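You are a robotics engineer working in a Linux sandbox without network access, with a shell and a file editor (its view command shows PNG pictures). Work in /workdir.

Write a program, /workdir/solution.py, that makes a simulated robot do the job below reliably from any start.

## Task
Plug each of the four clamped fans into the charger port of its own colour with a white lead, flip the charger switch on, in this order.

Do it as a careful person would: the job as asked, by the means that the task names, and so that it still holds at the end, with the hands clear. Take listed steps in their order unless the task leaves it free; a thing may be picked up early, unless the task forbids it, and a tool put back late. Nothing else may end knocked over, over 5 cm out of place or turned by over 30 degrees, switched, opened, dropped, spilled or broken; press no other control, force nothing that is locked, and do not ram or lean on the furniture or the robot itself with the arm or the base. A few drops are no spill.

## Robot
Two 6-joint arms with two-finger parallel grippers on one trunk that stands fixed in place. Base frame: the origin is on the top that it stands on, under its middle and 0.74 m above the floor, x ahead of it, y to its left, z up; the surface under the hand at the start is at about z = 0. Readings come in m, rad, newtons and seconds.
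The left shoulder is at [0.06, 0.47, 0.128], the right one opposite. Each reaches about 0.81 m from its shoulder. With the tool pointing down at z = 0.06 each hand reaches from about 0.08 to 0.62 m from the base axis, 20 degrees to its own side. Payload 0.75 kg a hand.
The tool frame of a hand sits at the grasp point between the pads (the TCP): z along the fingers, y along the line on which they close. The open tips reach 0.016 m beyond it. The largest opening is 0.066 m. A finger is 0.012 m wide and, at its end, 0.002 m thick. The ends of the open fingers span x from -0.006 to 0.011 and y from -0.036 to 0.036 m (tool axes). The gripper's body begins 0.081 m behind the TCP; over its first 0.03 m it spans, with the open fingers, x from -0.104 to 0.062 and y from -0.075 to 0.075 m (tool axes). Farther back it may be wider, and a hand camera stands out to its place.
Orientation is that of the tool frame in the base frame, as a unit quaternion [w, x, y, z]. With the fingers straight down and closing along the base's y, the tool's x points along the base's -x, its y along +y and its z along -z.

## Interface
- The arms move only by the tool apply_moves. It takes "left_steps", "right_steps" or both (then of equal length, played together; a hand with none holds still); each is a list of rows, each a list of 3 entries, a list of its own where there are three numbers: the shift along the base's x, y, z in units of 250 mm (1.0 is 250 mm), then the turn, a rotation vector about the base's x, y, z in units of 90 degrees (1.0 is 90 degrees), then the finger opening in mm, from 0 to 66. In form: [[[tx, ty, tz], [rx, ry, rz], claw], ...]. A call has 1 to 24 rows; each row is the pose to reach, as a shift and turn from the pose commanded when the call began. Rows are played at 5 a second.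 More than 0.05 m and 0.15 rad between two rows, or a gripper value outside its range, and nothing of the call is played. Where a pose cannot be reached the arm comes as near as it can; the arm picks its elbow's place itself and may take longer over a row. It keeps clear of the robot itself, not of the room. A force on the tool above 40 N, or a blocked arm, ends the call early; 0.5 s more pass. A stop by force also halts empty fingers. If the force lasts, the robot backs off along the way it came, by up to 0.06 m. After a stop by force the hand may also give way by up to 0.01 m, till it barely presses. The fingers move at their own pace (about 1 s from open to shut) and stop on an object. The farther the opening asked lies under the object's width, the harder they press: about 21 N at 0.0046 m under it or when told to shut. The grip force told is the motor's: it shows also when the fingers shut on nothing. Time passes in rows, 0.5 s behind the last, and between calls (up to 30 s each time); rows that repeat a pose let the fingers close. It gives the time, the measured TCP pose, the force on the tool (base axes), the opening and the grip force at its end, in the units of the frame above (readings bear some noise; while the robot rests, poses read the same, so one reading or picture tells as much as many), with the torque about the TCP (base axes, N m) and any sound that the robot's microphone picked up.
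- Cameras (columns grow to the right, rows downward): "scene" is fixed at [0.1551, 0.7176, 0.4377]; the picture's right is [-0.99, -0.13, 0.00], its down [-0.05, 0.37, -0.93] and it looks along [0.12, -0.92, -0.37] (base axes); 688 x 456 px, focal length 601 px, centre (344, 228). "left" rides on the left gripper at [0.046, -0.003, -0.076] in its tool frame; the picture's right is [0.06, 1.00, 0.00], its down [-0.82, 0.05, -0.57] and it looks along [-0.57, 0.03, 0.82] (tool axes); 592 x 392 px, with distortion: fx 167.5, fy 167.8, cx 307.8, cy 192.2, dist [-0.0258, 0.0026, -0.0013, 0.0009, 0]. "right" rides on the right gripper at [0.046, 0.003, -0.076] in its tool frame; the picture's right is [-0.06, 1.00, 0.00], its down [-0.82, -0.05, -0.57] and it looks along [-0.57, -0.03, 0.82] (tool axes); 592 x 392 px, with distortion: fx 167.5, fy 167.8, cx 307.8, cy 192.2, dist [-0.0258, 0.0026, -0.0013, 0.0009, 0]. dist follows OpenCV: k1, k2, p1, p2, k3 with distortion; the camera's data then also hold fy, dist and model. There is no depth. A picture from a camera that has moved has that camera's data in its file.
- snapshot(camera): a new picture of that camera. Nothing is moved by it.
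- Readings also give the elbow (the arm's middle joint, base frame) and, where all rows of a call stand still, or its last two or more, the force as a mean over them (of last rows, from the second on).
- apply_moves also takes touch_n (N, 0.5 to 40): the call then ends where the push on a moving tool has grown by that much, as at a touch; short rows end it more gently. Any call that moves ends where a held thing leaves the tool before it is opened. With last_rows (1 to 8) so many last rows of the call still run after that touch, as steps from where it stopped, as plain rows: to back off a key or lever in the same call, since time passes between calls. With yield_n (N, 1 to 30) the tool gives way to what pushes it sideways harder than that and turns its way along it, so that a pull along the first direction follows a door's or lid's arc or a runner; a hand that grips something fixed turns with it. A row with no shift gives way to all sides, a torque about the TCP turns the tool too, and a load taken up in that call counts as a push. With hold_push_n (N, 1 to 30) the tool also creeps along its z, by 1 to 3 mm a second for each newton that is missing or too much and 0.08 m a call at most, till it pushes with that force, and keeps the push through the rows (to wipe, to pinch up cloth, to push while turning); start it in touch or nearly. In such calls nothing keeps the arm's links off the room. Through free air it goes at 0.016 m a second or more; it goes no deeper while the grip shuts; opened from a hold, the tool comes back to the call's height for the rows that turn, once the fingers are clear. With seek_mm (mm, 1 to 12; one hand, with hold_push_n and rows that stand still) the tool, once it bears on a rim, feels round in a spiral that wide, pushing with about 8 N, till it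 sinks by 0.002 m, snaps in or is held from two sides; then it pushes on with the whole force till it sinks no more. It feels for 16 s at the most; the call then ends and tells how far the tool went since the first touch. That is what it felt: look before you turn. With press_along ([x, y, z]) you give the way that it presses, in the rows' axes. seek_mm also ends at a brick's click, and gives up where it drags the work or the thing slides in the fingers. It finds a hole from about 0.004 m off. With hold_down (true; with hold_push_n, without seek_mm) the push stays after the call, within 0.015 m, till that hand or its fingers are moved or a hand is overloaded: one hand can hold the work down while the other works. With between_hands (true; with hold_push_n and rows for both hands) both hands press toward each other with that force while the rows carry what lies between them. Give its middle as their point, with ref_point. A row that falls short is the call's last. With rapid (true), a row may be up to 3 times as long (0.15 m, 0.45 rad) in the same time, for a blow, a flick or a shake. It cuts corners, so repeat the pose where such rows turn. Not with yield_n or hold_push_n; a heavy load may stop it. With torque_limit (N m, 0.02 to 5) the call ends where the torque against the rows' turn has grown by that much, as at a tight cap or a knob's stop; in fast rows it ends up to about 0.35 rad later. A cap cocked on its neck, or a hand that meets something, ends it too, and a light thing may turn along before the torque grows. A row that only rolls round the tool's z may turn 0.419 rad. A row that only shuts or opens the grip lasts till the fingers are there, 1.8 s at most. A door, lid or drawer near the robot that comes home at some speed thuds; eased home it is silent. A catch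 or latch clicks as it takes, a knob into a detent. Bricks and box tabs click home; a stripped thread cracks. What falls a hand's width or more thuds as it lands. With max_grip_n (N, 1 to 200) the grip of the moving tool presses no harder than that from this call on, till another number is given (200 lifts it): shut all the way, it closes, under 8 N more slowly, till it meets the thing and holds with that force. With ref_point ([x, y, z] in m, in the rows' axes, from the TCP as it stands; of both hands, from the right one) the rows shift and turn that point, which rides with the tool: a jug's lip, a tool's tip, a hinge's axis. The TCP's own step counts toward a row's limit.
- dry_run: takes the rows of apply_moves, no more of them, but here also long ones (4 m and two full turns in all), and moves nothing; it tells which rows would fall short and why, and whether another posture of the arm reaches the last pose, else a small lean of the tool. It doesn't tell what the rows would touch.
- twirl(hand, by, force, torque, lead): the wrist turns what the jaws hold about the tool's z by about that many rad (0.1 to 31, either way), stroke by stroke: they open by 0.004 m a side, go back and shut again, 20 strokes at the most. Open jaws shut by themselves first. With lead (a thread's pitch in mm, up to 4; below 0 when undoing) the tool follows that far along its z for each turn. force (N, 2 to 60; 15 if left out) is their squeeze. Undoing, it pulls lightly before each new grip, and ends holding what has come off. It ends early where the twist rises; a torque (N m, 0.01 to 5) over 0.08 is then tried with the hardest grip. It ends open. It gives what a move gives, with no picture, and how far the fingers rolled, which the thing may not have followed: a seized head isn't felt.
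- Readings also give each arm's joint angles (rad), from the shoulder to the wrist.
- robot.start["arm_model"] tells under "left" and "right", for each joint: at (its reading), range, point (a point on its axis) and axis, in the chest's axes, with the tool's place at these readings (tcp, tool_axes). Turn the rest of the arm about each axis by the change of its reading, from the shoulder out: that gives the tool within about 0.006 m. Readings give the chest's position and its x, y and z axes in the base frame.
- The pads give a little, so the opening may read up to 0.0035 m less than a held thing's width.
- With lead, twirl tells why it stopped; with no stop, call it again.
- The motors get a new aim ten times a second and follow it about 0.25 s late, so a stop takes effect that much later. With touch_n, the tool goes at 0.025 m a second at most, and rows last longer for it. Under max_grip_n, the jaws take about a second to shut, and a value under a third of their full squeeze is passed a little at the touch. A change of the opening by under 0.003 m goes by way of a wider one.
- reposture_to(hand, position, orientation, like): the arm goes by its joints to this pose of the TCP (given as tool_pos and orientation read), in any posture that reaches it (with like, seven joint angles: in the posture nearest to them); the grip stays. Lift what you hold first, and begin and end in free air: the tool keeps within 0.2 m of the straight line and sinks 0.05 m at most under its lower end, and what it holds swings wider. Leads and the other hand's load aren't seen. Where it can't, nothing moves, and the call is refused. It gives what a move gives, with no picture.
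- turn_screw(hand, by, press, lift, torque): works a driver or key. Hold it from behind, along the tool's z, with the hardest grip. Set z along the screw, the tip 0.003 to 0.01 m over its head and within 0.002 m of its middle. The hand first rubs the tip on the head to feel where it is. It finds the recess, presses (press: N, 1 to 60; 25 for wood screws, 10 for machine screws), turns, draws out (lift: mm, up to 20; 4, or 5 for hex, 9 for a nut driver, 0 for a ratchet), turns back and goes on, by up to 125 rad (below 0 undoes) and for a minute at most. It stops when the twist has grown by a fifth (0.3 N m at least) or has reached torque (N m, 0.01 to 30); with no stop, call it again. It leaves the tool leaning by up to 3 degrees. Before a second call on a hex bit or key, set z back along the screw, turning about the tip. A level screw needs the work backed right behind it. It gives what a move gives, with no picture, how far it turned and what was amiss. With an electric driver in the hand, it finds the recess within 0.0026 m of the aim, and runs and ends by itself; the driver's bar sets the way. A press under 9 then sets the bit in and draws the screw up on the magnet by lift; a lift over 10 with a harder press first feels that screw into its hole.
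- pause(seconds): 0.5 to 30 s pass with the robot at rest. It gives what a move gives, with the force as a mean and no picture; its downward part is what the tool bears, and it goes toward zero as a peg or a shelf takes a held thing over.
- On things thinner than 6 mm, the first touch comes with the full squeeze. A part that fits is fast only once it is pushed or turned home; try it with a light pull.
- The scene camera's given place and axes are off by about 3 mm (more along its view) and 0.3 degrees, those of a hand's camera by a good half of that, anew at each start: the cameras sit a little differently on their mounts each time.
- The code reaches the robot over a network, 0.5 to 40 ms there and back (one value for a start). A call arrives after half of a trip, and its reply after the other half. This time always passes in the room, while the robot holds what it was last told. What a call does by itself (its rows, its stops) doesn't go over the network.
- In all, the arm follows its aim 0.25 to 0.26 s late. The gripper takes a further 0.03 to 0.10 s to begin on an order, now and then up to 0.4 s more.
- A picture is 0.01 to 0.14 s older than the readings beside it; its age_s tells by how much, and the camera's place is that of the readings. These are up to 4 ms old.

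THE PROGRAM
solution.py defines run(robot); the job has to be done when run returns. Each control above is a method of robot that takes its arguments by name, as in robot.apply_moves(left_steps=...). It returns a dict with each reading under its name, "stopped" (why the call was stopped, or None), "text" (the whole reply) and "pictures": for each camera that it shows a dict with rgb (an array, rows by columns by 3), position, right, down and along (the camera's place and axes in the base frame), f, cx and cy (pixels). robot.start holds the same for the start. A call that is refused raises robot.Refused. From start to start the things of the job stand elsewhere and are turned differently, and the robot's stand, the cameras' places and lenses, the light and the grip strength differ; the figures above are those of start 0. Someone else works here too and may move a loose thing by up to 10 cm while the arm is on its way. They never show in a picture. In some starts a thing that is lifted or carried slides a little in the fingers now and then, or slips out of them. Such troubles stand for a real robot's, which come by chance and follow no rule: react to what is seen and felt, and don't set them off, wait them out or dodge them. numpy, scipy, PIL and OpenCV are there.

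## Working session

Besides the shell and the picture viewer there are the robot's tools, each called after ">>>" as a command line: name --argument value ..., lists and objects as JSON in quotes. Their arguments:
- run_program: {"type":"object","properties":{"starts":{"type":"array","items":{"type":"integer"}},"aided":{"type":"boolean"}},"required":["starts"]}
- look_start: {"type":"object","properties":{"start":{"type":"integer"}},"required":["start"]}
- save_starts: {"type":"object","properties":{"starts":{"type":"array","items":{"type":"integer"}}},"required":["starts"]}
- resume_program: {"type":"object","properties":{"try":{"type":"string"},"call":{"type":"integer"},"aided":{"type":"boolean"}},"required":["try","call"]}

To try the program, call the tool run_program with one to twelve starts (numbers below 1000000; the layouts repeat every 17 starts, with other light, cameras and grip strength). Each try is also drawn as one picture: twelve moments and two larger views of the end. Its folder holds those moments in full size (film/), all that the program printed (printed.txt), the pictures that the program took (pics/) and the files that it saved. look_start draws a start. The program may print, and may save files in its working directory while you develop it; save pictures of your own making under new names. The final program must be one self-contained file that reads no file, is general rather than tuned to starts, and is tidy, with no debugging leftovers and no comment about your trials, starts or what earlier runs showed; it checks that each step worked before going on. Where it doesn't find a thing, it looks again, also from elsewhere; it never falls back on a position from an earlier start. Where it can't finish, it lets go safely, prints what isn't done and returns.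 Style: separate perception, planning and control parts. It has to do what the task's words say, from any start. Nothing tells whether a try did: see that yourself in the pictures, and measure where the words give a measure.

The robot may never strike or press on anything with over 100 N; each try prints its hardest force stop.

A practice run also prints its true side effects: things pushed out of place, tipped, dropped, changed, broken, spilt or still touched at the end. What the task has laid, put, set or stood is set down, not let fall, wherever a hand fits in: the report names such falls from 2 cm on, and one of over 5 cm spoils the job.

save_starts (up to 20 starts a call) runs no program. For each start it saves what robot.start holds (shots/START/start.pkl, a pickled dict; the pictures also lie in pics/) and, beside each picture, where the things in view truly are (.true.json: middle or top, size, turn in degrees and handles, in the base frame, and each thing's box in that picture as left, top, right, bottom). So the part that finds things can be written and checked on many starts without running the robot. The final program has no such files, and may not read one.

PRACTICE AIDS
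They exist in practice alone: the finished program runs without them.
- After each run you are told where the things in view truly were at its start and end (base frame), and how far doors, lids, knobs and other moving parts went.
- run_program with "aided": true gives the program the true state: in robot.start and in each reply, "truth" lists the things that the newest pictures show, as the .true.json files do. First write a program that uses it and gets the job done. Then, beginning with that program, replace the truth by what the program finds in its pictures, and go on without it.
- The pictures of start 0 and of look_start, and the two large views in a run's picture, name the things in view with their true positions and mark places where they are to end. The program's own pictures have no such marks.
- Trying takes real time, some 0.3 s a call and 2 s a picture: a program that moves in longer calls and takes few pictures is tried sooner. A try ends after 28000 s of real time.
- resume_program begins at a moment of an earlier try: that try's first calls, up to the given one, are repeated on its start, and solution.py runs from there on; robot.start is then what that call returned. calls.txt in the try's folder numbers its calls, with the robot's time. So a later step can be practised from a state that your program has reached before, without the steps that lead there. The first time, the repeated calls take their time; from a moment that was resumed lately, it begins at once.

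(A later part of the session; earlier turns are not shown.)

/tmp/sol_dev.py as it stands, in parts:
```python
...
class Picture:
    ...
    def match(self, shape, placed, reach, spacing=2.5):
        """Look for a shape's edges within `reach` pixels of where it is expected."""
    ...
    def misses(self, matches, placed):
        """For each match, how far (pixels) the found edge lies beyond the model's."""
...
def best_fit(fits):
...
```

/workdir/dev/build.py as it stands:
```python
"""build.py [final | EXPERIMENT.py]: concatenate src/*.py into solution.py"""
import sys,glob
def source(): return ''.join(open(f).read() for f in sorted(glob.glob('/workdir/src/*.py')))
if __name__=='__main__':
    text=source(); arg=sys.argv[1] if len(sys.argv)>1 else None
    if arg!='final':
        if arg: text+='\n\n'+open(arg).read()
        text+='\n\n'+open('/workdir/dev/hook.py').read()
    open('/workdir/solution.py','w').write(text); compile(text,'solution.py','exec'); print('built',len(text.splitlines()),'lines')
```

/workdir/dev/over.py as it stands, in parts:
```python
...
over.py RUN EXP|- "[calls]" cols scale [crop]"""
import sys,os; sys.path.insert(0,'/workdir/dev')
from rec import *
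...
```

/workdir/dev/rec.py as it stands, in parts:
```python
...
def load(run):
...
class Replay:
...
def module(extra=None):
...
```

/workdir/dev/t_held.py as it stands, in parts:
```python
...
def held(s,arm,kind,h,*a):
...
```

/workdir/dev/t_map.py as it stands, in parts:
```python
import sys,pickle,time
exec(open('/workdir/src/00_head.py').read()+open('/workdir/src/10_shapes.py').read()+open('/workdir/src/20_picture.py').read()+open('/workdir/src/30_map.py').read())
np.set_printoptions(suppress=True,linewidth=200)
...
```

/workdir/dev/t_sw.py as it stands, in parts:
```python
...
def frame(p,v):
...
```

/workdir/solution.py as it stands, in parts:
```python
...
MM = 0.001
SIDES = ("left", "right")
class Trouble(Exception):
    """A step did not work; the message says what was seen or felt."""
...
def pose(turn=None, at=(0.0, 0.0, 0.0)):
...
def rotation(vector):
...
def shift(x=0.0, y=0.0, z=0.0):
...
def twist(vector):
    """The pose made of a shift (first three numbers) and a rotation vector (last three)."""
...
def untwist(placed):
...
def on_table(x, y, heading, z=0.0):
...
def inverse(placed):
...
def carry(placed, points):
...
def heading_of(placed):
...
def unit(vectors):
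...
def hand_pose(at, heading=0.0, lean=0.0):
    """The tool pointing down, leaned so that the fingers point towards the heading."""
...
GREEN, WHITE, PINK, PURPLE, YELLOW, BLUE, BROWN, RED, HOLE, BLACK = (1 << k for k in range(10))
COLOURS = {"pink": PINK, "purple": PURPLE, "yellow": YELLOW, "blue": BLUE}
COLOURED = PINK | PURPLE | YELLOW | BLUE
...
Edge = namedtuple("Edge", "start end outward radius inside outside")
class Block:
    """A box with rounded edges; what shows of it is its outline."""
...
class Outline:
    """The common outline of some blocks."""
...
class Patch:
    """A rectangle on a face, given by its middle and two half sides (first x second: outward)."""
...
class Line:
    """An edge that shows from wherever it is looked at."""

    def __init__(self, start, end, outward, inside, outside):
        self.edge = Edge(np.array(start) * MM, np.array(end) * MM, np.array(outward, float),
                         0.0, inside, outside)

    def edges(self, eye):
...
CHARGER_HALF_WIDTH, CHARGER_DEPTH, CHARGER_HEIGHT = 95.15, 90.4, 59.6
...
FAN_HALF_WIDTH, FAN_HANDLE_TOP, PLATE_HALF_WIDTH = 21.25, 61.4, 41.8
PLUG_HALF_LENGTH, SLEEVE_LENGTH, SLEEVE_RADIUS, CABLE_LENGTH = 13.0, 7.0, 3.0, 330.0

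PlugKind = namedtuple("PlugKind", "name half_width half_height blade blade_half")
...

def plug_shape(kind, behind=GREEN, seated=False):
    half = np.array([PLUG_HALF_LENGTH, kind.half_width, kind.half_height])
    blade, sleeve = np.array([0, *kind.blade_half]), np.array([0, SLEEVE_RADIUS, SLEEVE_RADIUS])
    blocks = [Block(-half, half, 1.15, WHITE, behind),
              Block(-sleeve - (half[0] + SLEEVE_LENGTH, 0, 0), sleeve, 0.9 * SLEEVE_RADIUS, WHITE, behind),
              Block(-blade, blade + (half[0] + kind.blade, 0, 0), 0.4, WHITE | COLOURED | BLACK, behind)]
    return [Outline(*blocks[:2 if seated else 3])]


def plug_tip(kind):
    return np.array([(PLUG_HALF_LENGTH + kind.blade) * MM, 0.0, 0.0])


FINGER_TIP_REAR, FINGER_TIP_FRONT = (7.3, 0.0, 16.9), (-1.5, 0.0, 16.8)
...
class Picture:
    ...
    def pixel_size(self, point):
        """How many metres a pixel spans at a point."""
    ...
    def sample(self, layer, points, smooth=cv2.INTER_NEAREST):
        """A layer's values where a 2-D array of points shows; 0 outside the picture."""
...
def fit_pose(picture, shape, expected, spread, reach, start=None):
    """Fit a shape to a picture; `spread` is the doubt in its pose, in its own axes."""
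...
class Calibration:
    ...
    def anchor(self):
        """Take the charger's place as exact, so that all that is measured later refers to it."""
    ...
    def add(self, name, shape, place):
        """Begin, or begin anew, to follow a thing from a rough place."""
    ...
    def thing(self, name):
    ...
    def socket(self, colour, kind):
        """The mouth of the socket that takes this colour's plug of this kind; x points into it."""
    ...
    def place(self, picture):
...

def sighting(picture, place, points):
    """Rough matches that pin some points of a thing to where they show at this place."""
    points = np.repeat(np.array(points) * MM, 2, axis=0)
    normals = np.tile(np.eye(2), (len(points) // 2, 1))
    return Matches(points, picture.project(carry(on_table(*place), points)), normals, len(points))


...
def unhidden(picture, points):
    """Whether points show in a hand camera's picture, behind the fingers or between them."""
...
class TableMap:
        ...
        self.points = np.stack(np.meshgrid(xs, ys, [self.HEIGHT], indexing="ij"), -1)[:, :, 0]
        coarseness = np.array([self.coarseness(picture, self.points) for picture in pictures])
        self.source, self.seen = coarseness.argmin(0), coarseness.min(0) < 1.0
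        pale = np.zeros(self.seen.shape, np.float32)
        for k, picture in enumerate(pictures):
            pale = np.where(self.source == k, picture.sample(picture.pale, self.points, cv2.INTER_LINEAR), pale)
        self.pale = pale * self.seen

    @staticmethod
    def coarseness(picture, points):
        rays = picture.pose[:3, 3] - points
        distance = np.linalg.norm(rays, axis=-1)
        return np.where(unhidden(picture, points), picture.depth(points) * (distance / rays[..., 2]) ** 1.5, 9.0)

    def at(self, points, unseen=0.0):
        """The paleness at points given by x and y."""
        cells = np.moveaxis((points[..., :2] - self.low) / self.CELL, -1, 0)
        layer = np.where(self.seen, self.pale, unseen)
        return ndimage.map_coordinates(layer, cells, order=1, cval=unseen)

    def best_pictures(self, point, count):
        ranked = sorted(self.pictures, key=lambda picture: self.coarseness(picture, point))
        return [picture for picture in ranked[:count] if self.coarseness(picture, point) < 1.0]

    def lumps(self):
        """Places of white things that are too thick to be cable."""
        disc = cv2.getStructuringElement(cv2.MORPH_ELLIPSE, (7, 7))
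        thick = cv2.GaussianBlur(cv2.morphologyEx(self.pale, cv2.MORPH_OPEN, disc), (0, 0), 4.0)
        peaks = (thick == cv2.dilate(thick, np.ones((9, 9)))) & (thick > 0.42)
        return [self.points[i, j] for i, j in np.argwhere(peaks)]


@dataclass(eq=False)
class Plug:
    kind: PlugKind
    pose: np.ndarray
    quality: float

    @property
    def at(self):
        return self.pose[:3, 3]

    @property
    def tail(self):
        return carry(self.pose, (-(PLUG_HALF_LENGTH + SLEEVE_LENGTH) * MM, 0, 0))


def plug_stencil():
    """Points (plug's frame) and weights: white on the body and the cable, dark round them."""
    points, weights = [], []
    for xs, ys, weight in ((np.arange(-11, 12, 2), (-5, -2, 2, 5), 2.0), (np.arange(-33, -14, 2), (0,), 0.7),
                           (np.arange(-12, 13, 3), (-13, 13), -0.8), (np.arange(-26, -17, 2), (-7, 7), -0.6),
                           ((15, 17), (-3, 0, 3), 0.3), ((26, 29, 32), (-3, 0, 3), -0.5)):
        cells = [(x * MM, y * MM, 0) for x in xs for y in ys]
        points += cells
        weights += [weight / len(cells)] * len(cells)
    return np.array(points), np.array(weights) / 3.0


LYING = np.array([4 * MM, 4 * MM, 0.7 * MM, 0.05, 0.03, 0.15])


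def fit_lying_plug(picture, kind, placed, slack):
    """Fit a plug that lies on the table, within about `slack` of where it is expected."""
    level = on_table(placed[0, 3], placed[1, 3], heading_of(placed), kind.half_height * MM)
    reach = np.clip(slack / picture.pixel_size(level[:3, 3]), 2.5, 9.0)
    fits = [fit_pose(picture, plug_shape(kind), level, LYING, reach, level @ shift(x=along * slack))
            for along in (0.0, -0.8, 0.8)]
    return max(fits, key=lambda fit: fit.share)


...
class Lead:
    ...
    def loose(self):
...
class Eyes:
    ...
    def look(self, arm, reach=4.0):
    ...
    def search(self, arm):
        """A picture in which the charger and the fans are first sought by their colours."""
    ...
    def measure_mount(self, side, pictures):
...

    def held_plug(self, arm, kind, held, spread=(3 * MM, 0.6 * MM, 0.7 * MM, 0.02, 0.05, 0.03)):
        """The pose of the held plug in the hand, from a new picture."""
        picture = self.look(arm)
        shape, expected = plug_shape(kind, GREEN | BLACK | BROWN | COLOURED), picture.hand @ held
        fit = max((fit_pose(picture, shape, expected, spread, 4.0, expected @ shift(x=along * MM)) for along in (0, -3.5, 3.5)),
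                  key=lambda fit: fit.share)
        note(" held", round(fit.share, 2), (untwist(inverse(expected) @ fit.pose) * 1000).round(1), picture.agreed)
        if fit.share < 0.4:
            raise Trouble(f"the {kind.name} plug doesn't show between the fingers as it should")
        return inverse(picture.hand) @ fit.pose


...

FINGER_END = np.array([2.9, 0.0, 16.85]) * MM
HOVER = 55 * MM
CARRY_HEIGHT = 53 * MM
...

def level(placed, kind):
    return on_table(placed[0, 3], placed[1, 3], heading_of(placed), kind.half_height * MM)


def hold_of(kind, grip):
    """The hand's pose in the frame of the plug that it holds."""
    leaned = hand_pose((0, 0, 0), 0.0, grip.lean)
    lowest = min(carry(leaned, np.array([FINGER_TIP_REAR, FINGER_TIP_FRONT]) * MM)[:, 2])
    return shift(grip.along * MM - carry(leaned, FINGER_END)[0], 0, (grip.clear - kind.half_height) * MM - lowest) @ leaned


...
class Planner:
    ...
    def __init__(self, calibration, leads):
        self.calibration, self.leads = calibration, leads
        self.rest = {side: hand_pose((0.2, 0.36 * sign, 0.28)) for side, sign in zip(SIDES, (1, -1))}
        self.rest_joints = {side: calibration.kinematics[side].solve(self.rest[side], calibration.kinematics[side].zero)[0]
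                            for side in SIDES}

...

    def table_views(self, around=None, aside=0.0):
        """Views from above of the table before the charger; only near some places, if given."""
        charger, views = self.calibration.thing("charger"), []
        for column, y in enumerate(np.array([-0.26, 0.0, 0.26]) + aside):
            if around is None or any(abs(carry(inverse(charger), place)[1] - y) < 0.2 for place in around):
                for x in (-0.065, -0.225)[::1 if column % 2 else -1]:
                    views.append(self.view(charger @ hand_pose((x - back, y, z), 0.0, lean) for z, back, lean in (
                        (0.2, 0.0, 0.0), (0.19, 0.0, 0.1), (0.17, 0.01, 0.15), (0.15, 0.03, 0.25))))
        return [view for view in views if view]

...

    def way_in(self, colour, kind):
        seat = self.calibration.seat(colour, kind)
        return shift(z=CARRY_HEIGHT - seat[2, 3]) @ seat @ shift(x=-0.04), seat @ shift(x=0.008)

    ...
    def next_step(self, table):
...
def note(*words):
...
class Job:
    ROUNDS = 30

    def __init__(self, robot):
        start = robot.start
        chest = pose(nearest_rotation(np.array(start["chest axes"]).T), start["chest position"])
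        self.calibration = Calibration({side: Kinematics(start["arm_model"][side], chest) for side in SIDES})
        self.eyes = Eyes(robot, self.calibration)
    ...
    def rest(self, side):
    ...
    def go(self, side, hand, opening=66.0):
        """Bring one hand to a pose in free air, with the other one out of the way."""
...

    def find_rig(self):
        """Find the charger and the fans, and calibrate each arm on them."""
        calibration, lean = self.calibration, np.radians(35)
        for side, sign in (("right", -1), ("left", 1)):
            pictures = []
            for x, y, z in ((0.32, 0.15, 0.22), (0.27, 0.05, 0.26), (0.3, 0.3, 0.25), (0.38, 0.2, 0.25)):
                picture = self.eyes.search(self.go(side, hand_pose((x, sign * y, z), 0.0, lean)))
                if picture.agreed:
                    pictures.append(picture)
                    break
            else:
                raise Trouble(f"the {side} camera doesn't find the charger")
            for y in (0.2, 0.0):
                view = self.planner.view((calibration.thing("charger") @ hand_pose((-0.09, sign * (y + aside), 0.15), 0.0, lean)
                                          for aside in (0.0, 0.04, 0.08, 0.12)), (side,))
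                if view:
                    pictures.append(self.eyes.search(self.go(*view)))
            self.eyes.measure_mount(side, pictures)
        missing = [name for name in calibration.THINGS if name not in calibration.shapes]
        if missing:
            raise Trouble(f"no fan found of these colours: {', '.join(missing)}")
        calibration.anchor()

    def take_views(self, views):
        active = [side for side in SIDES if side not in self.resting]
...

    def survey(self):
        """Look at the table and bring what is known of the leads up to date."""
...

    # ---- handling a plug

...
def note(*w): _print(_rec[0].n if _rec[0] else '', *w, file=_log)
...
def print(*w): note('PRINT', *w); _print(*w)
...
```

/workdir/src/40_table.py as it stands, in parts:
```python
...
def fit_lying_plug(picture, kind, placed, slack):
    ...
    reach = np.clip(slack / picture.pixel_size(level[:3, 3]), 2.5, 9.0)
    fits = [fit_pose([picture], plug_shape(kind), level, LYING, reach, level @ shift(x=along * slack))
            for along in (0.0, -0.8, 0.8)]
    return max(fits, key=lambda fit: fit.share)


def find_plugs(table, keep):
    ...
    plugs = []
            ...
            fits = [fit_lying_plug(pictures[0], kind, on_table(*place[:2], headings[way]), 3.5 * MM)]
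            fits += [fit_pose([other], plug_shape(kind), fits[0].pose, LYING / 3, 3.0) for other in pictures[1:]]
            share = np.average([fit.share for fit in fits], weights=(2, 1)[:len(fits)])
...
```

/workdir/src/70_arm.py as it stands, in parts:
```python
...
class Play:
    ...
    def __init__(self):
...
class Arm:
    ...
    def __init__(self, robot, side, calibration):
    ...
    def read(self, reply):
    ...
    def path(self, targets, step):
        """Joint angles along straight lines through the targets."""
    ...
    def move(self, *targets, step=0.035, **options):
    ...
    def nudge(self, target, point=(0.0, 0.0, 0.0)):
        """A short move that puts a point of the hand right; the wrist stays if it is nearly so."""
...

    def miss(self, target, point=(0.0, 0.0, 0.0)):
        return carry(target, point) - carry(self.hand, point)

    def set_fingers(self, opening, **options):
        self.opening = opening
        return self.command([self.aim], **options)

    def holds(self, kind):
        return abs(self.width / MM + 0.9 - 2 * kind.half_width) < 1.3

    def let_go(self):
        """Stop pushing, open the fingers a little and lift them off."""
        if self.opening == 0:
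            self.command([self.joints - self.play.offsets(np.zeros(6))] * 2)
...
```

```bash
cd /workdir && export OMP_NUM_THREADS=1 OPENBLAS_NUM_THREADS=1 && cat > dev/ed.py <<'E'
def edit(name,*pairs):
    p=f'/workdir/src/{name}.py'; s=open(p).read()
    for a,b in pairs:
        if isinstance(a,tuple):
            i=s.index(a[0]); j=s.index(a[1],i) if a[1] else len(s); s=s[:i]+b+s[j:]
        else:
            assert s.count(a)==1,(name,a,s.count(a)); s=s.replace(a,b)
    open(p,'w').write(s)
E
python3 - <<'E'
import sys; sys.path.insert(0,'/workdir/dev')
from ed import edit
edit('10_shapes',
('''    def __init__(self, start, end, outward, inside, outside):
        self.edge = Edge(np.array(start) * MM, np.array(end) * MM, np.array(outward, float),
                         0.0, inside, outside)
''','''    def __init__(self, start, end, outward, inside, outside, radius=0.0):
        self.edge = Edge(np.array(start) * MM, np.array(end) * MM, np.array(outward, float),
                         radius * MM, inside, outside)
'''),
("PLUG_HALF_LENGTH, SLEEVE_LENGTH, SLEEVE_RADIUS, CABLE_LENGTH = 13.0, 7.0, 3.0, 330.0\n",
 "PLUG_HALF_LENGTH, PLUG_ROUNDING = 13.0, 1.15\nSLEEVE_LENGTH, SLEEVE_RADIUS, CABLE_LENGTH = 7.0, 3.0, 330.0\nROCKER_HEIGHT, ROCKER_HALF, BEZEL_HEIGHT, BEZEL_HALF = 64.8, (12.2, 7.7), 60.6, (15.2, 10.35)\n"),
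(("def plug_shape(","def plug_tip("),'''def switch_shape(on):
    """The rocker in its bezel, about a point on the table under it. Its far end is down when on."""
    along = rotation((0, 0.13 if on else -0.13, 0))[:, 0] * ROCKER_HALF[0]
    return [Patch((0, 0, BEZEL_HEIGHT), (BEZEL_HALF[0], 0, 0), (0, BEZEL_HALF[1], 0), BLACK | HOLE, WHITE, 1.0),
            Patch((0, 0, ROCKER_HEIGHT), along, (0, ROCKER_HALF[1], 0), RED, BLACK | WHITE, 1.0)]


def plug_blocks(kind, behind):
    """A plug's body, its sleeve and its blade."""
    half = np.array([PLUG_HALF_LENGTH, kind.half_width, kind.half_height])
    blade, sleeve = np.array([0, *kind.blade_half]), np.array([0, SLEEVE_RADIUS, SLEEVE_RADIUS])
    return (Block(-half, half, PLUG_ROUNDING, WHITE, behind),
            Block(-sleeve - (half[0] + SLEEVE_LENGTH, 0, 0), sleeve, 0.9 * SLEEVE_RADIUS, WHITE, behind),
            Block(-blade, blade + (half[0] + kind.blade, 0, 0), 0.4, WHITE | COLOURED | BLACK, behind))


def lying_shape(kind):
    return [Outline(*plug_blocks(kind, GREEN))]


def bladeless_shape(kind):
    """A plug seen from behind, in the fingers or in a socket, where its blade hardly shows."""
    behind = GREEN | BLACK | BROWN | COLOURED
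    x, y, z = PLUG_HALF_LENGTH - PLUG_ROUNDING, kind.half_width - 2, kind.half_height - PLUG_ROUNDING
    return [Outline(*plug_blocks(kind, behind)[:2]),
            Line((x, -y, z), (x, y, z), (1, 0, 1), WHITE, behind | WHITE, PLUG_ROUNDING)]


'''))
edit('35_rig',
(("def sighting(","def sighting("),'''def read_switch(picture, charger):
    """The place of the charger's red rocker and whether it is on; None if it doesn't show."""
    xs, ys = np.arange(25, CHARGER_DEPTH), np.arange(-CHARGER_HALF_WIDTH, CHARGER_HALF_WIDTH)
    grid = np.stack(np.meshgrid(xs, ys, [ROCKER_HEIGHT]), -1)[:, :, 0] * MM
    red = picture.sample(picture.colours, carry(charger, grid)) & RED > 0
    if red.sum() < 2.5 * np.prod(ROCKER_HALF):
        return None
    expected = charger @ shift(*np.median(grid[red], axis=0)[:2])
    spread = (3 * MM, 2 * MM, 0.3 * MM, 0.003, 0.003, 0.01)
    fits = {on: fit_pose([picture], switch_shape(on), expected, spread, 5.0) for on in (False, True)}
    on = fits[True].share > fits[False].share
    note(" switch", [(round(f.share, 2), (inverse(charger) @ f.pose)[:3, 3].round(4)) for f in fits.values()])
    return (fits[on].pose, on) if fits[on].share > 0.45 else None


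'''))
edit('40_table',
("fit_pose([picture], plug_shape(kind), level, LYING, reach, level @ shift(x=along * slack))\n            for along in (0.0, -0.8, 0.8)]\n    return max(fits, key=lambda fit: fit.share)",
 "fit_pose([picture], lying_shape(kind), flat, LYING, reach, flat @ shift(x=along * slack))\n            for along in (0.0, -0.8, 0.8)]\n    return best_fit(fits)"),
("    level = on_table(placed[0, 3], placed[1, 3], heading_of(placed), kind.half_height * MM)\n    reach = np.clip(slack / picture.pixel_size(level[:3, 3]), 2.5, 9.0)",
 "    flat = level(placed, kind)\n    reach = np.clip(slack / picture.pixel_size(flat[:3, 3]), 2.5, 9.0)"),
("fit_pose([other], plug_shape(kind),","fit_pose([other], lying_shape(kind),"),
("def fit_lying_plug(",'''def level(placed, kind):
    """The pose of a plug that lies flat on the table at this place."""
    return on_table(placed[0, 3], placed[1, 3], heading_of(placed), kind.half_height * MM)


def fit_lying_plug('''))
edit('65_plan',(("def level(","def hold_of("),""))
edit('60_eyes',
(("    def held_plug(",None),'''    def held_plug(self, arm, kind, held):
        """The held plug's pose in the hand, from a new picture and from how it sat before."""
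        picture = self.look(arm)
        shape, expected = bladeless_shape(kind), picture.hand @ held
        fit = fit_pose([picture], shape, expected, (2 * MM, 0.3 * MM, 0.4 * MM, 0.01, 0.08, 0.012), 3.0)
        broad = fit_pose([picture], shape, expected, (4 * MM, 0.3 * MM, 4 * MM, 0.01, 0.2, 0.012), 3.0)
        note(" held", round(fit.share, 2), (untwist(inverse(expected) @ fit.pose) * 1000)[[0, 2, 4]].round(1), picture.good, "broad", round(broad.share, 2), (untwist(inverse(expected) @ broad.pose) * 1000)[[0, 2, 4]].round(1))
        if fit.share < 0.7:
            spread = (5 * MM, 0.5 * MM, 1.5 * MM, 0.02, 0.25, 0.03)
            slid = best_fit(fit_pose([picture], shape, expected, spread, 4.0, expected @ twist((along * MM, 0, 0, 0, pitch, 0)))
                            for along, pitch in product((-8, -4, 0, 4, 8), (-0.25, 0.0, 0.25)))
            note(" slid", round(slid.share, 2), (untwist(inverse(expected) @ slid.pose) * 1000).round(1))
            fit = slid if slid.share > fit.share + 0.1 else fit
        if fit.share < 0.45:
            raise Trouble(f"the {kind.name} plug doesn't show between the fingers as it should")
        return inverse(picture.hand) @ fit.pose

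    def shows_seated(self, pictures, colour, kind):
        """Whether the nearest of these pictures shows a plug that is home in its socket."""
        seat = self.calibration.seat(colour, kind)
        pictures = [picture for picture in pictures if unhidden(picture, seat[:3, 3])]
        if not pictures:
            return False
        picture = min(pictures, key=lambda picture: np.linalg.norm(picture.pose[:3, 3] - seat[:3, 3]))
        fit = fit_pose([picture], bladeless_shape(kind), seat, (4 * MM, 1 * MM, 0.5 * MM, 0.03, 0.04, 0.08), 3.5)
        note(" seat", colour, kind.name, round(fit.share, 2), (untwist(inverse(seat) @ fit.pose) * 1000).round(1))
        return fit.share > 0.5 and (inverse(seat) @ fit.pose)[0, 3] > -2.5 * MM
'''))
edit('70_arm',
(("    def miss(","    def set_fingers("),'''    def miss(self, target, point=(0.0, 0.0, 0.0)):
        return carry(target, point) - carry(self.hand, point)

    def settle(self, target, point, sideways, upward):
        """Nudge till a point of the hand is within so many mm of its place. Give whether it is."""
        for _ in range(4):
            self.nudge(target, point)
            miss = self.miss(target, point) / MM
            if abs(miss @ target[:3, 1]) < sideways and abs(miss[2]) < upward and np.linalg.norm(miss) < upward + 2:
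                return True
        return False

'''),
(("    def holds(","    def let_go("),""))
open('/workdir/src/70_arm.py','a').write('''

@dataclass
class Hold:
    """A plug in a hand: its pose there, and the place on the table that it was taken from."""

    arm: Arm
    kind: PlugKind
    pose: np.ndarray
    origin: np.ndarray

    @property
    def plug(self):
        return self.arm.hand @ self.pose

    @property
    def tip(self):
        """The plug's tip in the tool frame."""
        return carry(self.pose, plug_tip(self.kind))

    def hand_for(self, plug):
        return plug @ inverse(self.pose)

    def firm(self):
        """Whether the fingers stand as far apart as the plug, less their give, is wide."""
        return self.arm.opening == 0 and abs(self.arm.width / MM + 0.9 - 2 * self.kind.half_width) < 1.3


def between_fingers(held):
    """A plug's pose in the hand once the shutting fingers have centred and squared it."""
    along, across = unit(held[:3, 0] * (1, 0, 1)), np.array([0.0, np.sign(held[1, 1]), 0.0])
    return pose(np.c_[along, across, np.cross(along, across)], held[:3, 3] * (1, 0, 1))
''')
edit('80_job',
(("    def find_rig(","    def take_views("),'''    def find_rig(self):
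        """Find the charger and the fans, and calibrate each arm on them."""
        calibration = self.calibration
        for side in SIDES[::-1]:
            for hand in self.planner.first_views(side):
                pictures = [self.eyes.search(self.go(side, hand))]
                if pictures[0].agreed:
                    break
            else:
                raise Trouble(f"the {side} camera doesn't find the charger")
            pictures += [self.eyes.search(self.go(*view)) for view in self.planner.rig_views((0.2, 0.0), (side,))]
            self.eyes.measure_mount(side, pictures)
        for view in self.planner.rig_views((0.28, 0.14, 0.38), SIDES):
            if len(calibration.confirmed) < len(calibration.THINGS):
                self.eyes.search(self.go(*view))
        missing = [name for name in calibration.THINGS if name not in calibration.confirmed]
        if missing:
            raise Trouble(f"these were not found: {', '.join(missing)}")
        calibration.anchor()

'''),
(("    # ---- handling a plug",None),'''    def check_seats(self):
        """Look at all of the sockets; a plug that isn't home counts as loose again."""
        pictures = self.take_views(self.planner.rig_views((0.2, 0.0), SIDES))
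        for lead in self.leads:
            for kind in tuple(lead.seated):
                if not self.eyes.shows_seated(pictures, lead.colour, kind) and not self.look_at_seat(lead.colour, kind):
                    print(f"The {kind.name} plug is not in the {lead.colour} socket.")
                    lead.seated.remove(kind)

    def look_at_seat(self, colour, kind):
        """Whether a close look, from one side or another, shows the plug home in its socket."""
        return any(self.eyes.shows_seated([self.eyes.look(self.go(*view))], colour, kind)
                   for view in self.planner.close_views(self.calibration.seat(colour, kind)))

    # ---- handling a plug

    def find_again(self, arm, plug, slack):
        """A new picture of a lying plug, and the plug as it shows there."""
        picture = self.eyes.look(arm)
        fit = fit_lying_plug(picture, plug.kind, plug.pose, slack)
        note(" fit", round(fit.share, 2), (untwist(inverse(plug.pose) @ fit.pose) * 1000).round(1))
        if fit.share < 0.45:
            raise Trouble(f"the {plug.kind.name} plug is no longer where it was seen")
        return picture, Plug(plug.kind, fit.pose, fit.share)

    def pick_up(self, plug, grip, goals, table):
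        """Take a plug from the table, with a grip that can bring it to the goals."""
        kind = plug.kind
        arm = self.go(grip.side, shift(z=HOVER) @ level(plug.pose, kind) @ hold_of(kind, grip))
        picture, plug = self.find_again(arm, plug, 5 * MM)
        grips = self.planner.grips(plug, [*table.pictures, picture], goals, (grip.side,))
        if not grips:
            raise Trouble(f"the {kind.name} plug can't be taken where it lies now")
        grip = grips[0][1]
        note(" grip", round(grips[0][0], 2), grip)
        hand = level(plug.pose, kind) @ hold_of(kind, grip)
        arm.move(shift(z=0.8 * HOVER) @ hand, shift(z=18 * MM) @ hand, step=0.012,
                 opening=2 * (kind.half_width + grip.room))
        _, plug = self.find_again(arm, plug, 3 * MM)
        hand = level(plug.pose, kind) @ hold_of(kind, grip)
        arm.settle(shift(z=10.5 * MM) @ hand, FINGER_END, 1.5, 3.0)
        arm.nudge(shift(z=4.5 * MM) @ hand, FINGER_END)
        if not arm.settle(hand, FINGER_END, 1.6, 1.3):
            note(" unsettled", (arm.miss(hand, FINGER_END) * 1000).round(1), arm.force)
        note(" down", (arm.miss(hand, FINGER_END) * 1000).round(1), arm.force)
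        arm.set_fingers(0.0)
        note(" shut", arm.width, arm.force)
        hold = Hold(arm, kind, between_fingers(inverse(arm.hand) @ plug.pose), level(plug.pose, kind))
        if not hold.firm():
            raise Trouble(f"the fingers shut to {arm.width / MM:.1f} mm, which is not the {kind.name} plug")
        hold.pose = self.eyes.held_plug(arm, kind, hold.pose)
        return hold

    def carry_to(self, hold, goal):
        stops = self.planner.way(hold.plug, goal, hold.kind)
        reply = hold.arm.move(*map(hold.hand_for, stops), step=0.018)
        note(" carried", hold.arm.width, hold.arm.force, reply["stopped"])
        if reply["stopped"] or not hold.firm():
            raise Trouble(f"carrying the {hold.kind.name} plug ended early: {reply['stopped'] or 'it left the fingers'}")

    def lay_down(self, hold, place):
        self.carry_to(hold, shift(z=0.014) @ place)
        hold.arm.nudge(hold.hand_for(shift(z=6 * MM) @ place), FINGER_END)
        hold.arm.settle(hold.hand_for(shift(z=1 * MM) @ place), FINGER_END, 3.0, 1.5)
        hold.arm.let_go()

    def plug_in(self, hold, colour):
        """Bring the held plug to its socket and push it till it snaps home."""
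        arm, kind = hold.arm, hold.kind

        def tip_at(depth, off):
            """The plug's pose with its tip so deep in the socket and so far off its middle (mm)."""
            return self.calibration.socket(colour, kind) @ shift(*np.array([depth, *off]) * MM - plug_tip(kind))

        self.carry_to(hold, tip_at(-30, (0, 0)))
        for off in self.AIMS:
            arm.move(hold.hand_for(tip_at(-18, off)), step=0.006)
            hold.pose = self.eyes.held_plug(arm, kind, hold.pose)
            for depth in (-11, -6):
                arm.nudge(hold.hand_for(tip_at(depth, off)), hold.tip)
            hold.pose = self.eyes.held_plug(arm, kind, hold.pose)
            arm.nudge(hold.hand_for(tip_at(-3.5, off)), hold.tip)
            arm.settle(hold.hand_for(tip_at(-1.5, off)), hold.tip, 0.9, 0.9)
            note(" aim", off, (carry(inverse(self.calibration.socket(colour, kind)) @ arm.hand, hold.tip) / MM).round(1))
            if self.push(hold, self.calibration.socket(colour, kind)):
                arm.let_go()
                return
            if not hold.firm():
                raise Trouble(f"the {kind.name} plug left the fingers at its socket")
        raise Trouble(f"the {kind.name} plug doesn't go into the {colour} socket")

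    def push(self, hold, socket):
        """Push the held plug on, step by step, till it snaps home; else draw it back."""
        arm, way = hold.arm, socket[:3, 0]

        def depth():
            return carry(inverse(socket) @ arm.hand, hold.tip)[0] / MM

        hand, first_depth, first_force = arm.hand, depth(), arm.force @ way
        for travel in np.arange(4.0, 32.0, 3.0):
            reply = arm.move(shift(*travel * MM * way) @ hand, step=0.0016, learn=False)
            force, lag = first_force - arm.force @ way, travel - (depth() - first_depth)
            note("  push", travel, round(depth(), 1), round(force, 1), "snap" in reply["text"])
            if "snap" in reply["text"]:
                return True
            if reply["stopped"] or lag > 7.0 and force > (26 if depth() > 3.2 else 14):
                break
        arm.move(shift(*-(depth() + 26) * MM * way) @ arm.hand, step=0.004)
        return False

    def do(self, step, table):
        """Take a plug to its socket or its place; on trouble it is put back on the table."""
        lead, kind = step.lead, step.kind
        goals = (self.planner.way_in(step.colour, kind) if step.place is None
                 else (shift(z=HOVER) @ step.place, step.place))
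        hold = self.pick_up(lead.plugs[kind], step.grip, goals, table)
        try:
            if step.place is None:
                self.plug_in(hold, step.colour)
            else:
                self.lay_down(hold, step.place)
        except Trouble:
            lead.places[kind] = (hold.origin if hold.firm() else hold.plug)[:3, 3]
            if hold.firm():
                self.lay_down(hold, hold.origin)
            raise
        lead.places[kind] = (self.calibration.seat(step.colour, kind) if step.place is None else step.place)[:3, 3]
        if step.place is None:
            if not (self.eyes.shows_seated([self.eyes.look(hold.arm)], step.colour, kind)
                    or self.look_at_seat(step.colour, kind)):
                raise Trouble(f"the {kind.name} plug has not stayed in the {step.colour} socket")
            lead.colour = step.colour
            lead.seated.add(kind)

    def connect_fans(self):
        for _ in range(self.ROUNDS):
            if not any(lead.loose() for lead in self.leads):
                self.check_seats()
            if not any(lead.loose() for lead in self.leads):
                return
            table = self.survey()
            step = self.planner.next_step(table)
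            if step is None:
                raise Trouble("no plug lies where it can be taken")
            note("STEP", step.colour, step.kind.name, step.grip, None if step.place is None else step.place[:3, 3].round(3))
            try:
                self.do(step, table)
            except Trouble as trouble:
                print(f"Trying again: {trouble}")
                step.lead.failures += 1
                self.arms[step.grip.side].let_go()
        raise Trouble("too many attempts have failed")

    # ---- the switch

    def see_switch(self, near):
        """The rocker's place and whether it is on, from the first view near a place that shows it."""
        for view in self.planner.close_views(near):
            seen = read_switch(self.eyes.look(self.go(*view)), self.calibration.thing("charger"))
            if seen:
                return seen
        return None

    def press_switch(self, rocker):
        """Press the rocker's far end with the shut fingertips till it clicks."""
        corner = np.array(FINGER_TIP_REAR) * MM
        side, hand = self.planner.pressing(rocker @ shift(0.6 * ROCKER_HALF[0] * MM, 0, ROCKER_HEIGHT * MM), corner)
        arm = self.go(side, shift(z=0.03) @ hand, opening=0.0)
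        self.eyes.look(arm)
        arm.nudge(shift(z=0.013) @ hand, corner)
        arm.settle(shift(z=0.007) @ hand, corner, 1.5, 1.5)
        start, first_force = arm.hand, arm.force[2]
        for travel in np.arange(3.0, 22.0, 2.0):
            reply = arm.move(shift(z=-travel * MM) @ start, step=0.0016, learn=False)
            note("  press", travel, (arm.miss(hand, corner) * -1000).round(1), arm.force, "click" in reply["text"])
            if "click" in reply["text"] or reply["stopped"] or arm.force[2] - first_force > 18:
                break
        arm.move(shift(z=0.035) @ arm.hand, step=0.008)

    def switch_on(self):
        charger = self.calibration.thing("charger")
        halves = (charger @ shift(0.05, y, CHARGER_HEIGHT * MM) for y in (-0.045, 0.045))
        seen = next(filter(None, map(self.see_switch, halves)), None)
        for _ in range(4):
            if seen is None:
                raise Trouble("the charger's switch doesn't show")
            rocker, self.switched_on = seen
            if self.switched_on:
                return
            self.press_switch(rocker)
            seen = self.see_switch(rocker @ shift(z=ROCKER_HEIGHT * MM))
        raise Trouble("the switch doesn't stay on")

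    # ---- the end

    def clear_hands(self):
        for side in SIDES:
            if self.arms[side].opening == 0:
                self.arms[side].let_go()
            self.rest(side)

    def left_undone(self):
        connected = {lead.colour for lead in self.leads if not lead.loose()}
        undone = [f"the {colour} fan is not connected" for colour in COLOURS if colour not in connected]
        return undone + ([] if self.switched_on else ["the charger is not switched on"])


def run(robot):
    job = Job(robot)
    for stage in ((job.find_rig, job.connect_fans, job.switch_on), (job.clear_hands,)):
        try:
            for step in stage:
                step()
        except (Trouble, robot.Refused) as trouble:
            print(f"Stopped: {trouble}")
    undone = job.left_undone()
    print(f"Not done: {'; '.join(undone)}." if undone else "All four fans are connected and the charger is on.")
'''),
("    ROUNDS = 30\n",'''    ROUNDS = 30
    # Where the plug's tip is aimed in one attempt after another: mm beside and over the middle.
    AIMS = ((0, 0), (0, 0), (0, 2), (0, -2), (1.8, 0), (-1.8, 0), (0, 3.5), (0, -3.5))
'''))
edit('65_plan',
(("    def table_views(","    def table_views("),'''    @staticmethod
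    def first_views(side):
        """Views of the far part of the table, for a hand that has not seen the charger yet."""
        return [hand_pose((x, OUTWARD[side] * y, z), 0.0, np.radians(35))
                for x, y, z in ((0.32, 0.15, 0.22), (0.27, 0.05, 0.26), (0.3, 0.3, 0.25), (0.38, 0.2, 0.25))]

    def rig_views(self, offsets, sides):
        """Views of the sockets, each hand's so far to its own side of the charger's middle."""
        charger = self.calibration.thing("charger")
        views = (self.view((charger @ hand_pose((-0.09, OUTWARD[side] * (y + aside), 0.15), 0.0, np.radians(35))
                            for aside in (0.0, 0.04, 0.08, 0.12)), (side,)) for y, side in product(offsets, sides))
        return [view for view in views if view]

    def close_views(self, place):
        """Views of a place on the charger or a fan from close by, first from straight behind it."""
        views = (self.view(place @ on_table(0, 0, heading) @ hand_pose((-0.02, 0, 0.06), 0.0, lean)
                           for lean in (0.45, 0.6, 0.75)) for heading in (0.0, 0.5, -0.5))
        return [view for view in views if view]

    def pressing(self, place, corner):
        """An arm and the pose in which a corner of its fingertips touches a place from above."""
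        hands = (hand_pose((0, 0, 0), heading, lean) for lean, heading in product((0.45, 0.6), (0.0, 0.5, -0.5)))
        found = self.view(place @ shift(*-carry(hand, corner)) @ hand for hand in hands)
        if found is None:
            raise Trouble("neither arm reaches the switch")
        return found

'''),
("for side, sign in zip(SIDES, (1, -1))}","for side, sign in OUTWARD.items()}"),
("FINGER_END = np","OUTWARD = {\"left\": 1, \"right\": -1}\nFINGER_END = np"),
(("    def way_in(","    def way_in("),'''    def way(self, start, goal, kind):
        """Poses through which a held plug goes to a goal, clear of the sockets and their cables."""
        charger = self.calibration.thing("charger")
        start, goal = inverse(charger) @ start, inverse(charger) @ goal
        back = min(-0.03 - carry(start, plug_tip(kind))[0], 0.0)
        stops = [shift(z=0.004) @ start, shift(back, 0, 0.008) @ start, shift(back, 0, CARRY_HEIGHT - start[2, 3]) @ start]
        over = shift(z=CARRY_HEIGHT - goal[2, 3]) @ goal
        if abs(goal[1, 3] - start[1, 3]) > 0.04:
            stops += [shift(x=min(-0.085 - end[0, 3], 0.0)) @ end for end in (stops[-1], over)]
        return [charger @ stop for stop in (*stops, over, goal)]

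'''))
E
python3 dev/build.py && python3 -m pyflakes solution.py 2>/dev/null | head; cat > dev/t_sw2.py <<'E'
import sys; sys.path.insert(0,'/workdir/dev')
from over import *
R=load('012_start0'); g=module(); globals().update({k:v for k,v in g.items() if k!='__name__'}); g['note']=print
rb=Replay('012_start0'); job=Job(rb); job.find_rig(); arm=job.arms['right']
for n in (17,20,22,24,35,37,39):
    rb.n=n-1; arm.read(R[n-1][2]); p=job.eyes.look(arm); r=read_switch(p,job.calibration.thing('charger')); print(n,r and r[1])
E
python3 dev/t_sw2.py
```

```text
built 1860 lines
 switch [(np.float64(0.74), array([ 0.0547, -0.0631,  0.0002])), (np.float64(0.64), array([ 0.0546, -0.0631,  0.0001]))]
17 False
 switch [(np.float64(0.45), array([ 0.0553, -0.0638,  0.0002])), (np.float64(0.4), array([ 0.0551, -0.0638,  0.0001]))]
20 None
 switch [(np.float64(0.69), array([ 0.0545, -0.0631,  0.0001])), (np.float64(0.65), array([ 0.0544, -0.0631,  0.0001]))]
22 False
 switch [(np.float64(0.78), array([ 0.0547, -0.063 ,  0.0004])), (np.float64(0.66), array([ 0.0546, -0.0631,  0.0002]))]
24 False
 switch [(np.float64(0.73), array([ 0.0548, -0.0631,  0.0001])), (np.float64(0.73), array([ 0.0547, -0.0631,  0.0002]))]
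35 False
 switch [(np.float64(0.5), array([ 0.0555, -0.0637,  0.0002])), (np.float64(0.57), array([ 0.0551, -0.0636,  0.0003]))]
37 True
 switch [(np.float64(0.64), array([ 0.0544, -0.0631,  0.0002])), (np.float64(0.7), array([ 0.0544, -0.0631,  0.0003]))]
39 True
```

```bash
cd /workdir && export OMP_NUM_THREADS=1 OPENBLAS_NUM_THREADS=1 && python3 - <<'E'
import sys; sys.path.insert(0,'/workdir/dev')
from ed import edit
edit('10_shapes',
(("def switch_shape(","def plug_blocks("),'''def switch_shape():
    """The switch's bezel and the far end of its rocker, about a point on the table under them."""
    x, y = ROCKER_HALF[0], ROCKER_HALF[1] - 1.5
    return (Patch((0, 0, BEZEL_HEIGHT), (BEZEL_HALF[0], 0, 0), (0, BEZEL_HALF[1], 0), BLACK | HOLE, WHITE, 1.0),
            Line((x, -y, ROCKER_HEIGHT), (x, y, ROCKER_HEIGHT), (1, 0, 1), RED, BLACK | HOLE | WHITE))


'''))
edit('35_rig',
(("    expected = charger @ shift(*np.median","def sighting("),'''    bezel, far_end = switch_shape()
    expected = charger @ shift(*np.median(grid[red], axis=0)[:2])
    fit = fit_pose([picture], [bezel], expected, (3 * MM, 2 * MM, 0.1 * MM, 0.001, 0.001, 0.01), 5.0)
    matches = picture.match([far_end], fit.pose, 7.0, spacing=1.0)
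    if fit.share < 0.3 or len(matches.points) < 4:
        return None
    raised = np.median(picture.misses(matches, fit.pose)) * picture.pixel_size(fit.pose[:3, 3])
    note(" switch", round(fit.share, 2), (inverse(charger) @ fit.pose)[:3, 3].round(4), len(matches.points), round(raised * 1000, 2))
    return fit.pose, raised < 0


'''),
('''    """The place of the charger's red rocker and whether it is on; None if it doesn't show."""''','''    """The place of the charger's red rocker and whether it is on, that is, down at its far end.

    None if it doesn't show.
    """'''))
E
python3 dev/t_sw2.py
```

```text
 switch 0.78 [ 0.0546 -0.0631  0.    ] 13 2.47
17 False
 switch 0.59 [ 0.0551 -0.0637  0.    ] 11 1.43
20 False
 switch 0.78 [ 0.0545 -0.0631  0.    ] 15 2.49
22 False
 switch 0.8 [ 0.0547 -0.0631  0.    ] 17 1.78
24 False
 switch 0.83 [ 0.0548 -0.0631  0.    ] 14 -0.02
35 True
 switch 0.62 [ 0.0552 -0.0636  0.    ] 12 -0.81
37 True
 switch 0.79 [ 0.0545 -0.0631  0.    ] 15 -0.82
39 True
```

```bash
cd /workdir && export OMP_NUM_THREADS=1 OPENBLAS_NUM_THREADS=1 && python3 - <<'E'
import sys; sys.path.insert(0,'/workdir/dev')
from ed import edit
edit('10_shapes',
("Patch((0, 0, BEZEL_HEIGHT), (BEZEL_HALF[0], 0, 0), (0, BEZEL_HALF[1], 0), BLACK | HOLE, WHITE, 1.0),",
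 "Block((*-np.array(BEZEL_HALF), CHARGER_HEIGHT), (*BEZEL_HALF, BEZEL_HEIGHT), 0.0, BLACK | HOLE, WHITE),"))
edit('80_job',
(("        for _ in range(4):\n            if seen is None","    # ---- the end"),'''        for _ in range(3):
            if seen is None:
                raise Trouble("the charger's switch doesn't show")
            self.press_switch(seen[0])
            seen = self.see_switch(seen[0] @ shift(z=ROCKER_HEIGHT * MM))
            if seen and seen[1]:
                self.switched_on = True
                return
        raise Trouble("the switch doesn't stay on")

'''))
E
python3 dev/t_sw2.py; python3 dev/build.py
```

```text
 switch 0.81 [ 0.0555 -0.0631  0.    ] 13 1.78
17 False
 switch 0.64 [ 0.0555 -0.0631  0.    ] 12 1.06
20 False
 switch 0.8 [ 0.0555 -0.0631  0.    ] 15 1.87
22 False
 switch 0.82 [ 0.0553 -0.0631  0.    ] 17 1.22
24 False
 switch 0.88 [ 0.0555 -0.0631  0.    ] 12 -0.65
35 True
 switch 0.74 [ 0.0556 -0.0631  0.    ] 12 -1.15
37 True
 switch 0.82 [ 0.0555 -0.0631  0.    ] 15 -1.46
39 True
built 1866 lines
```

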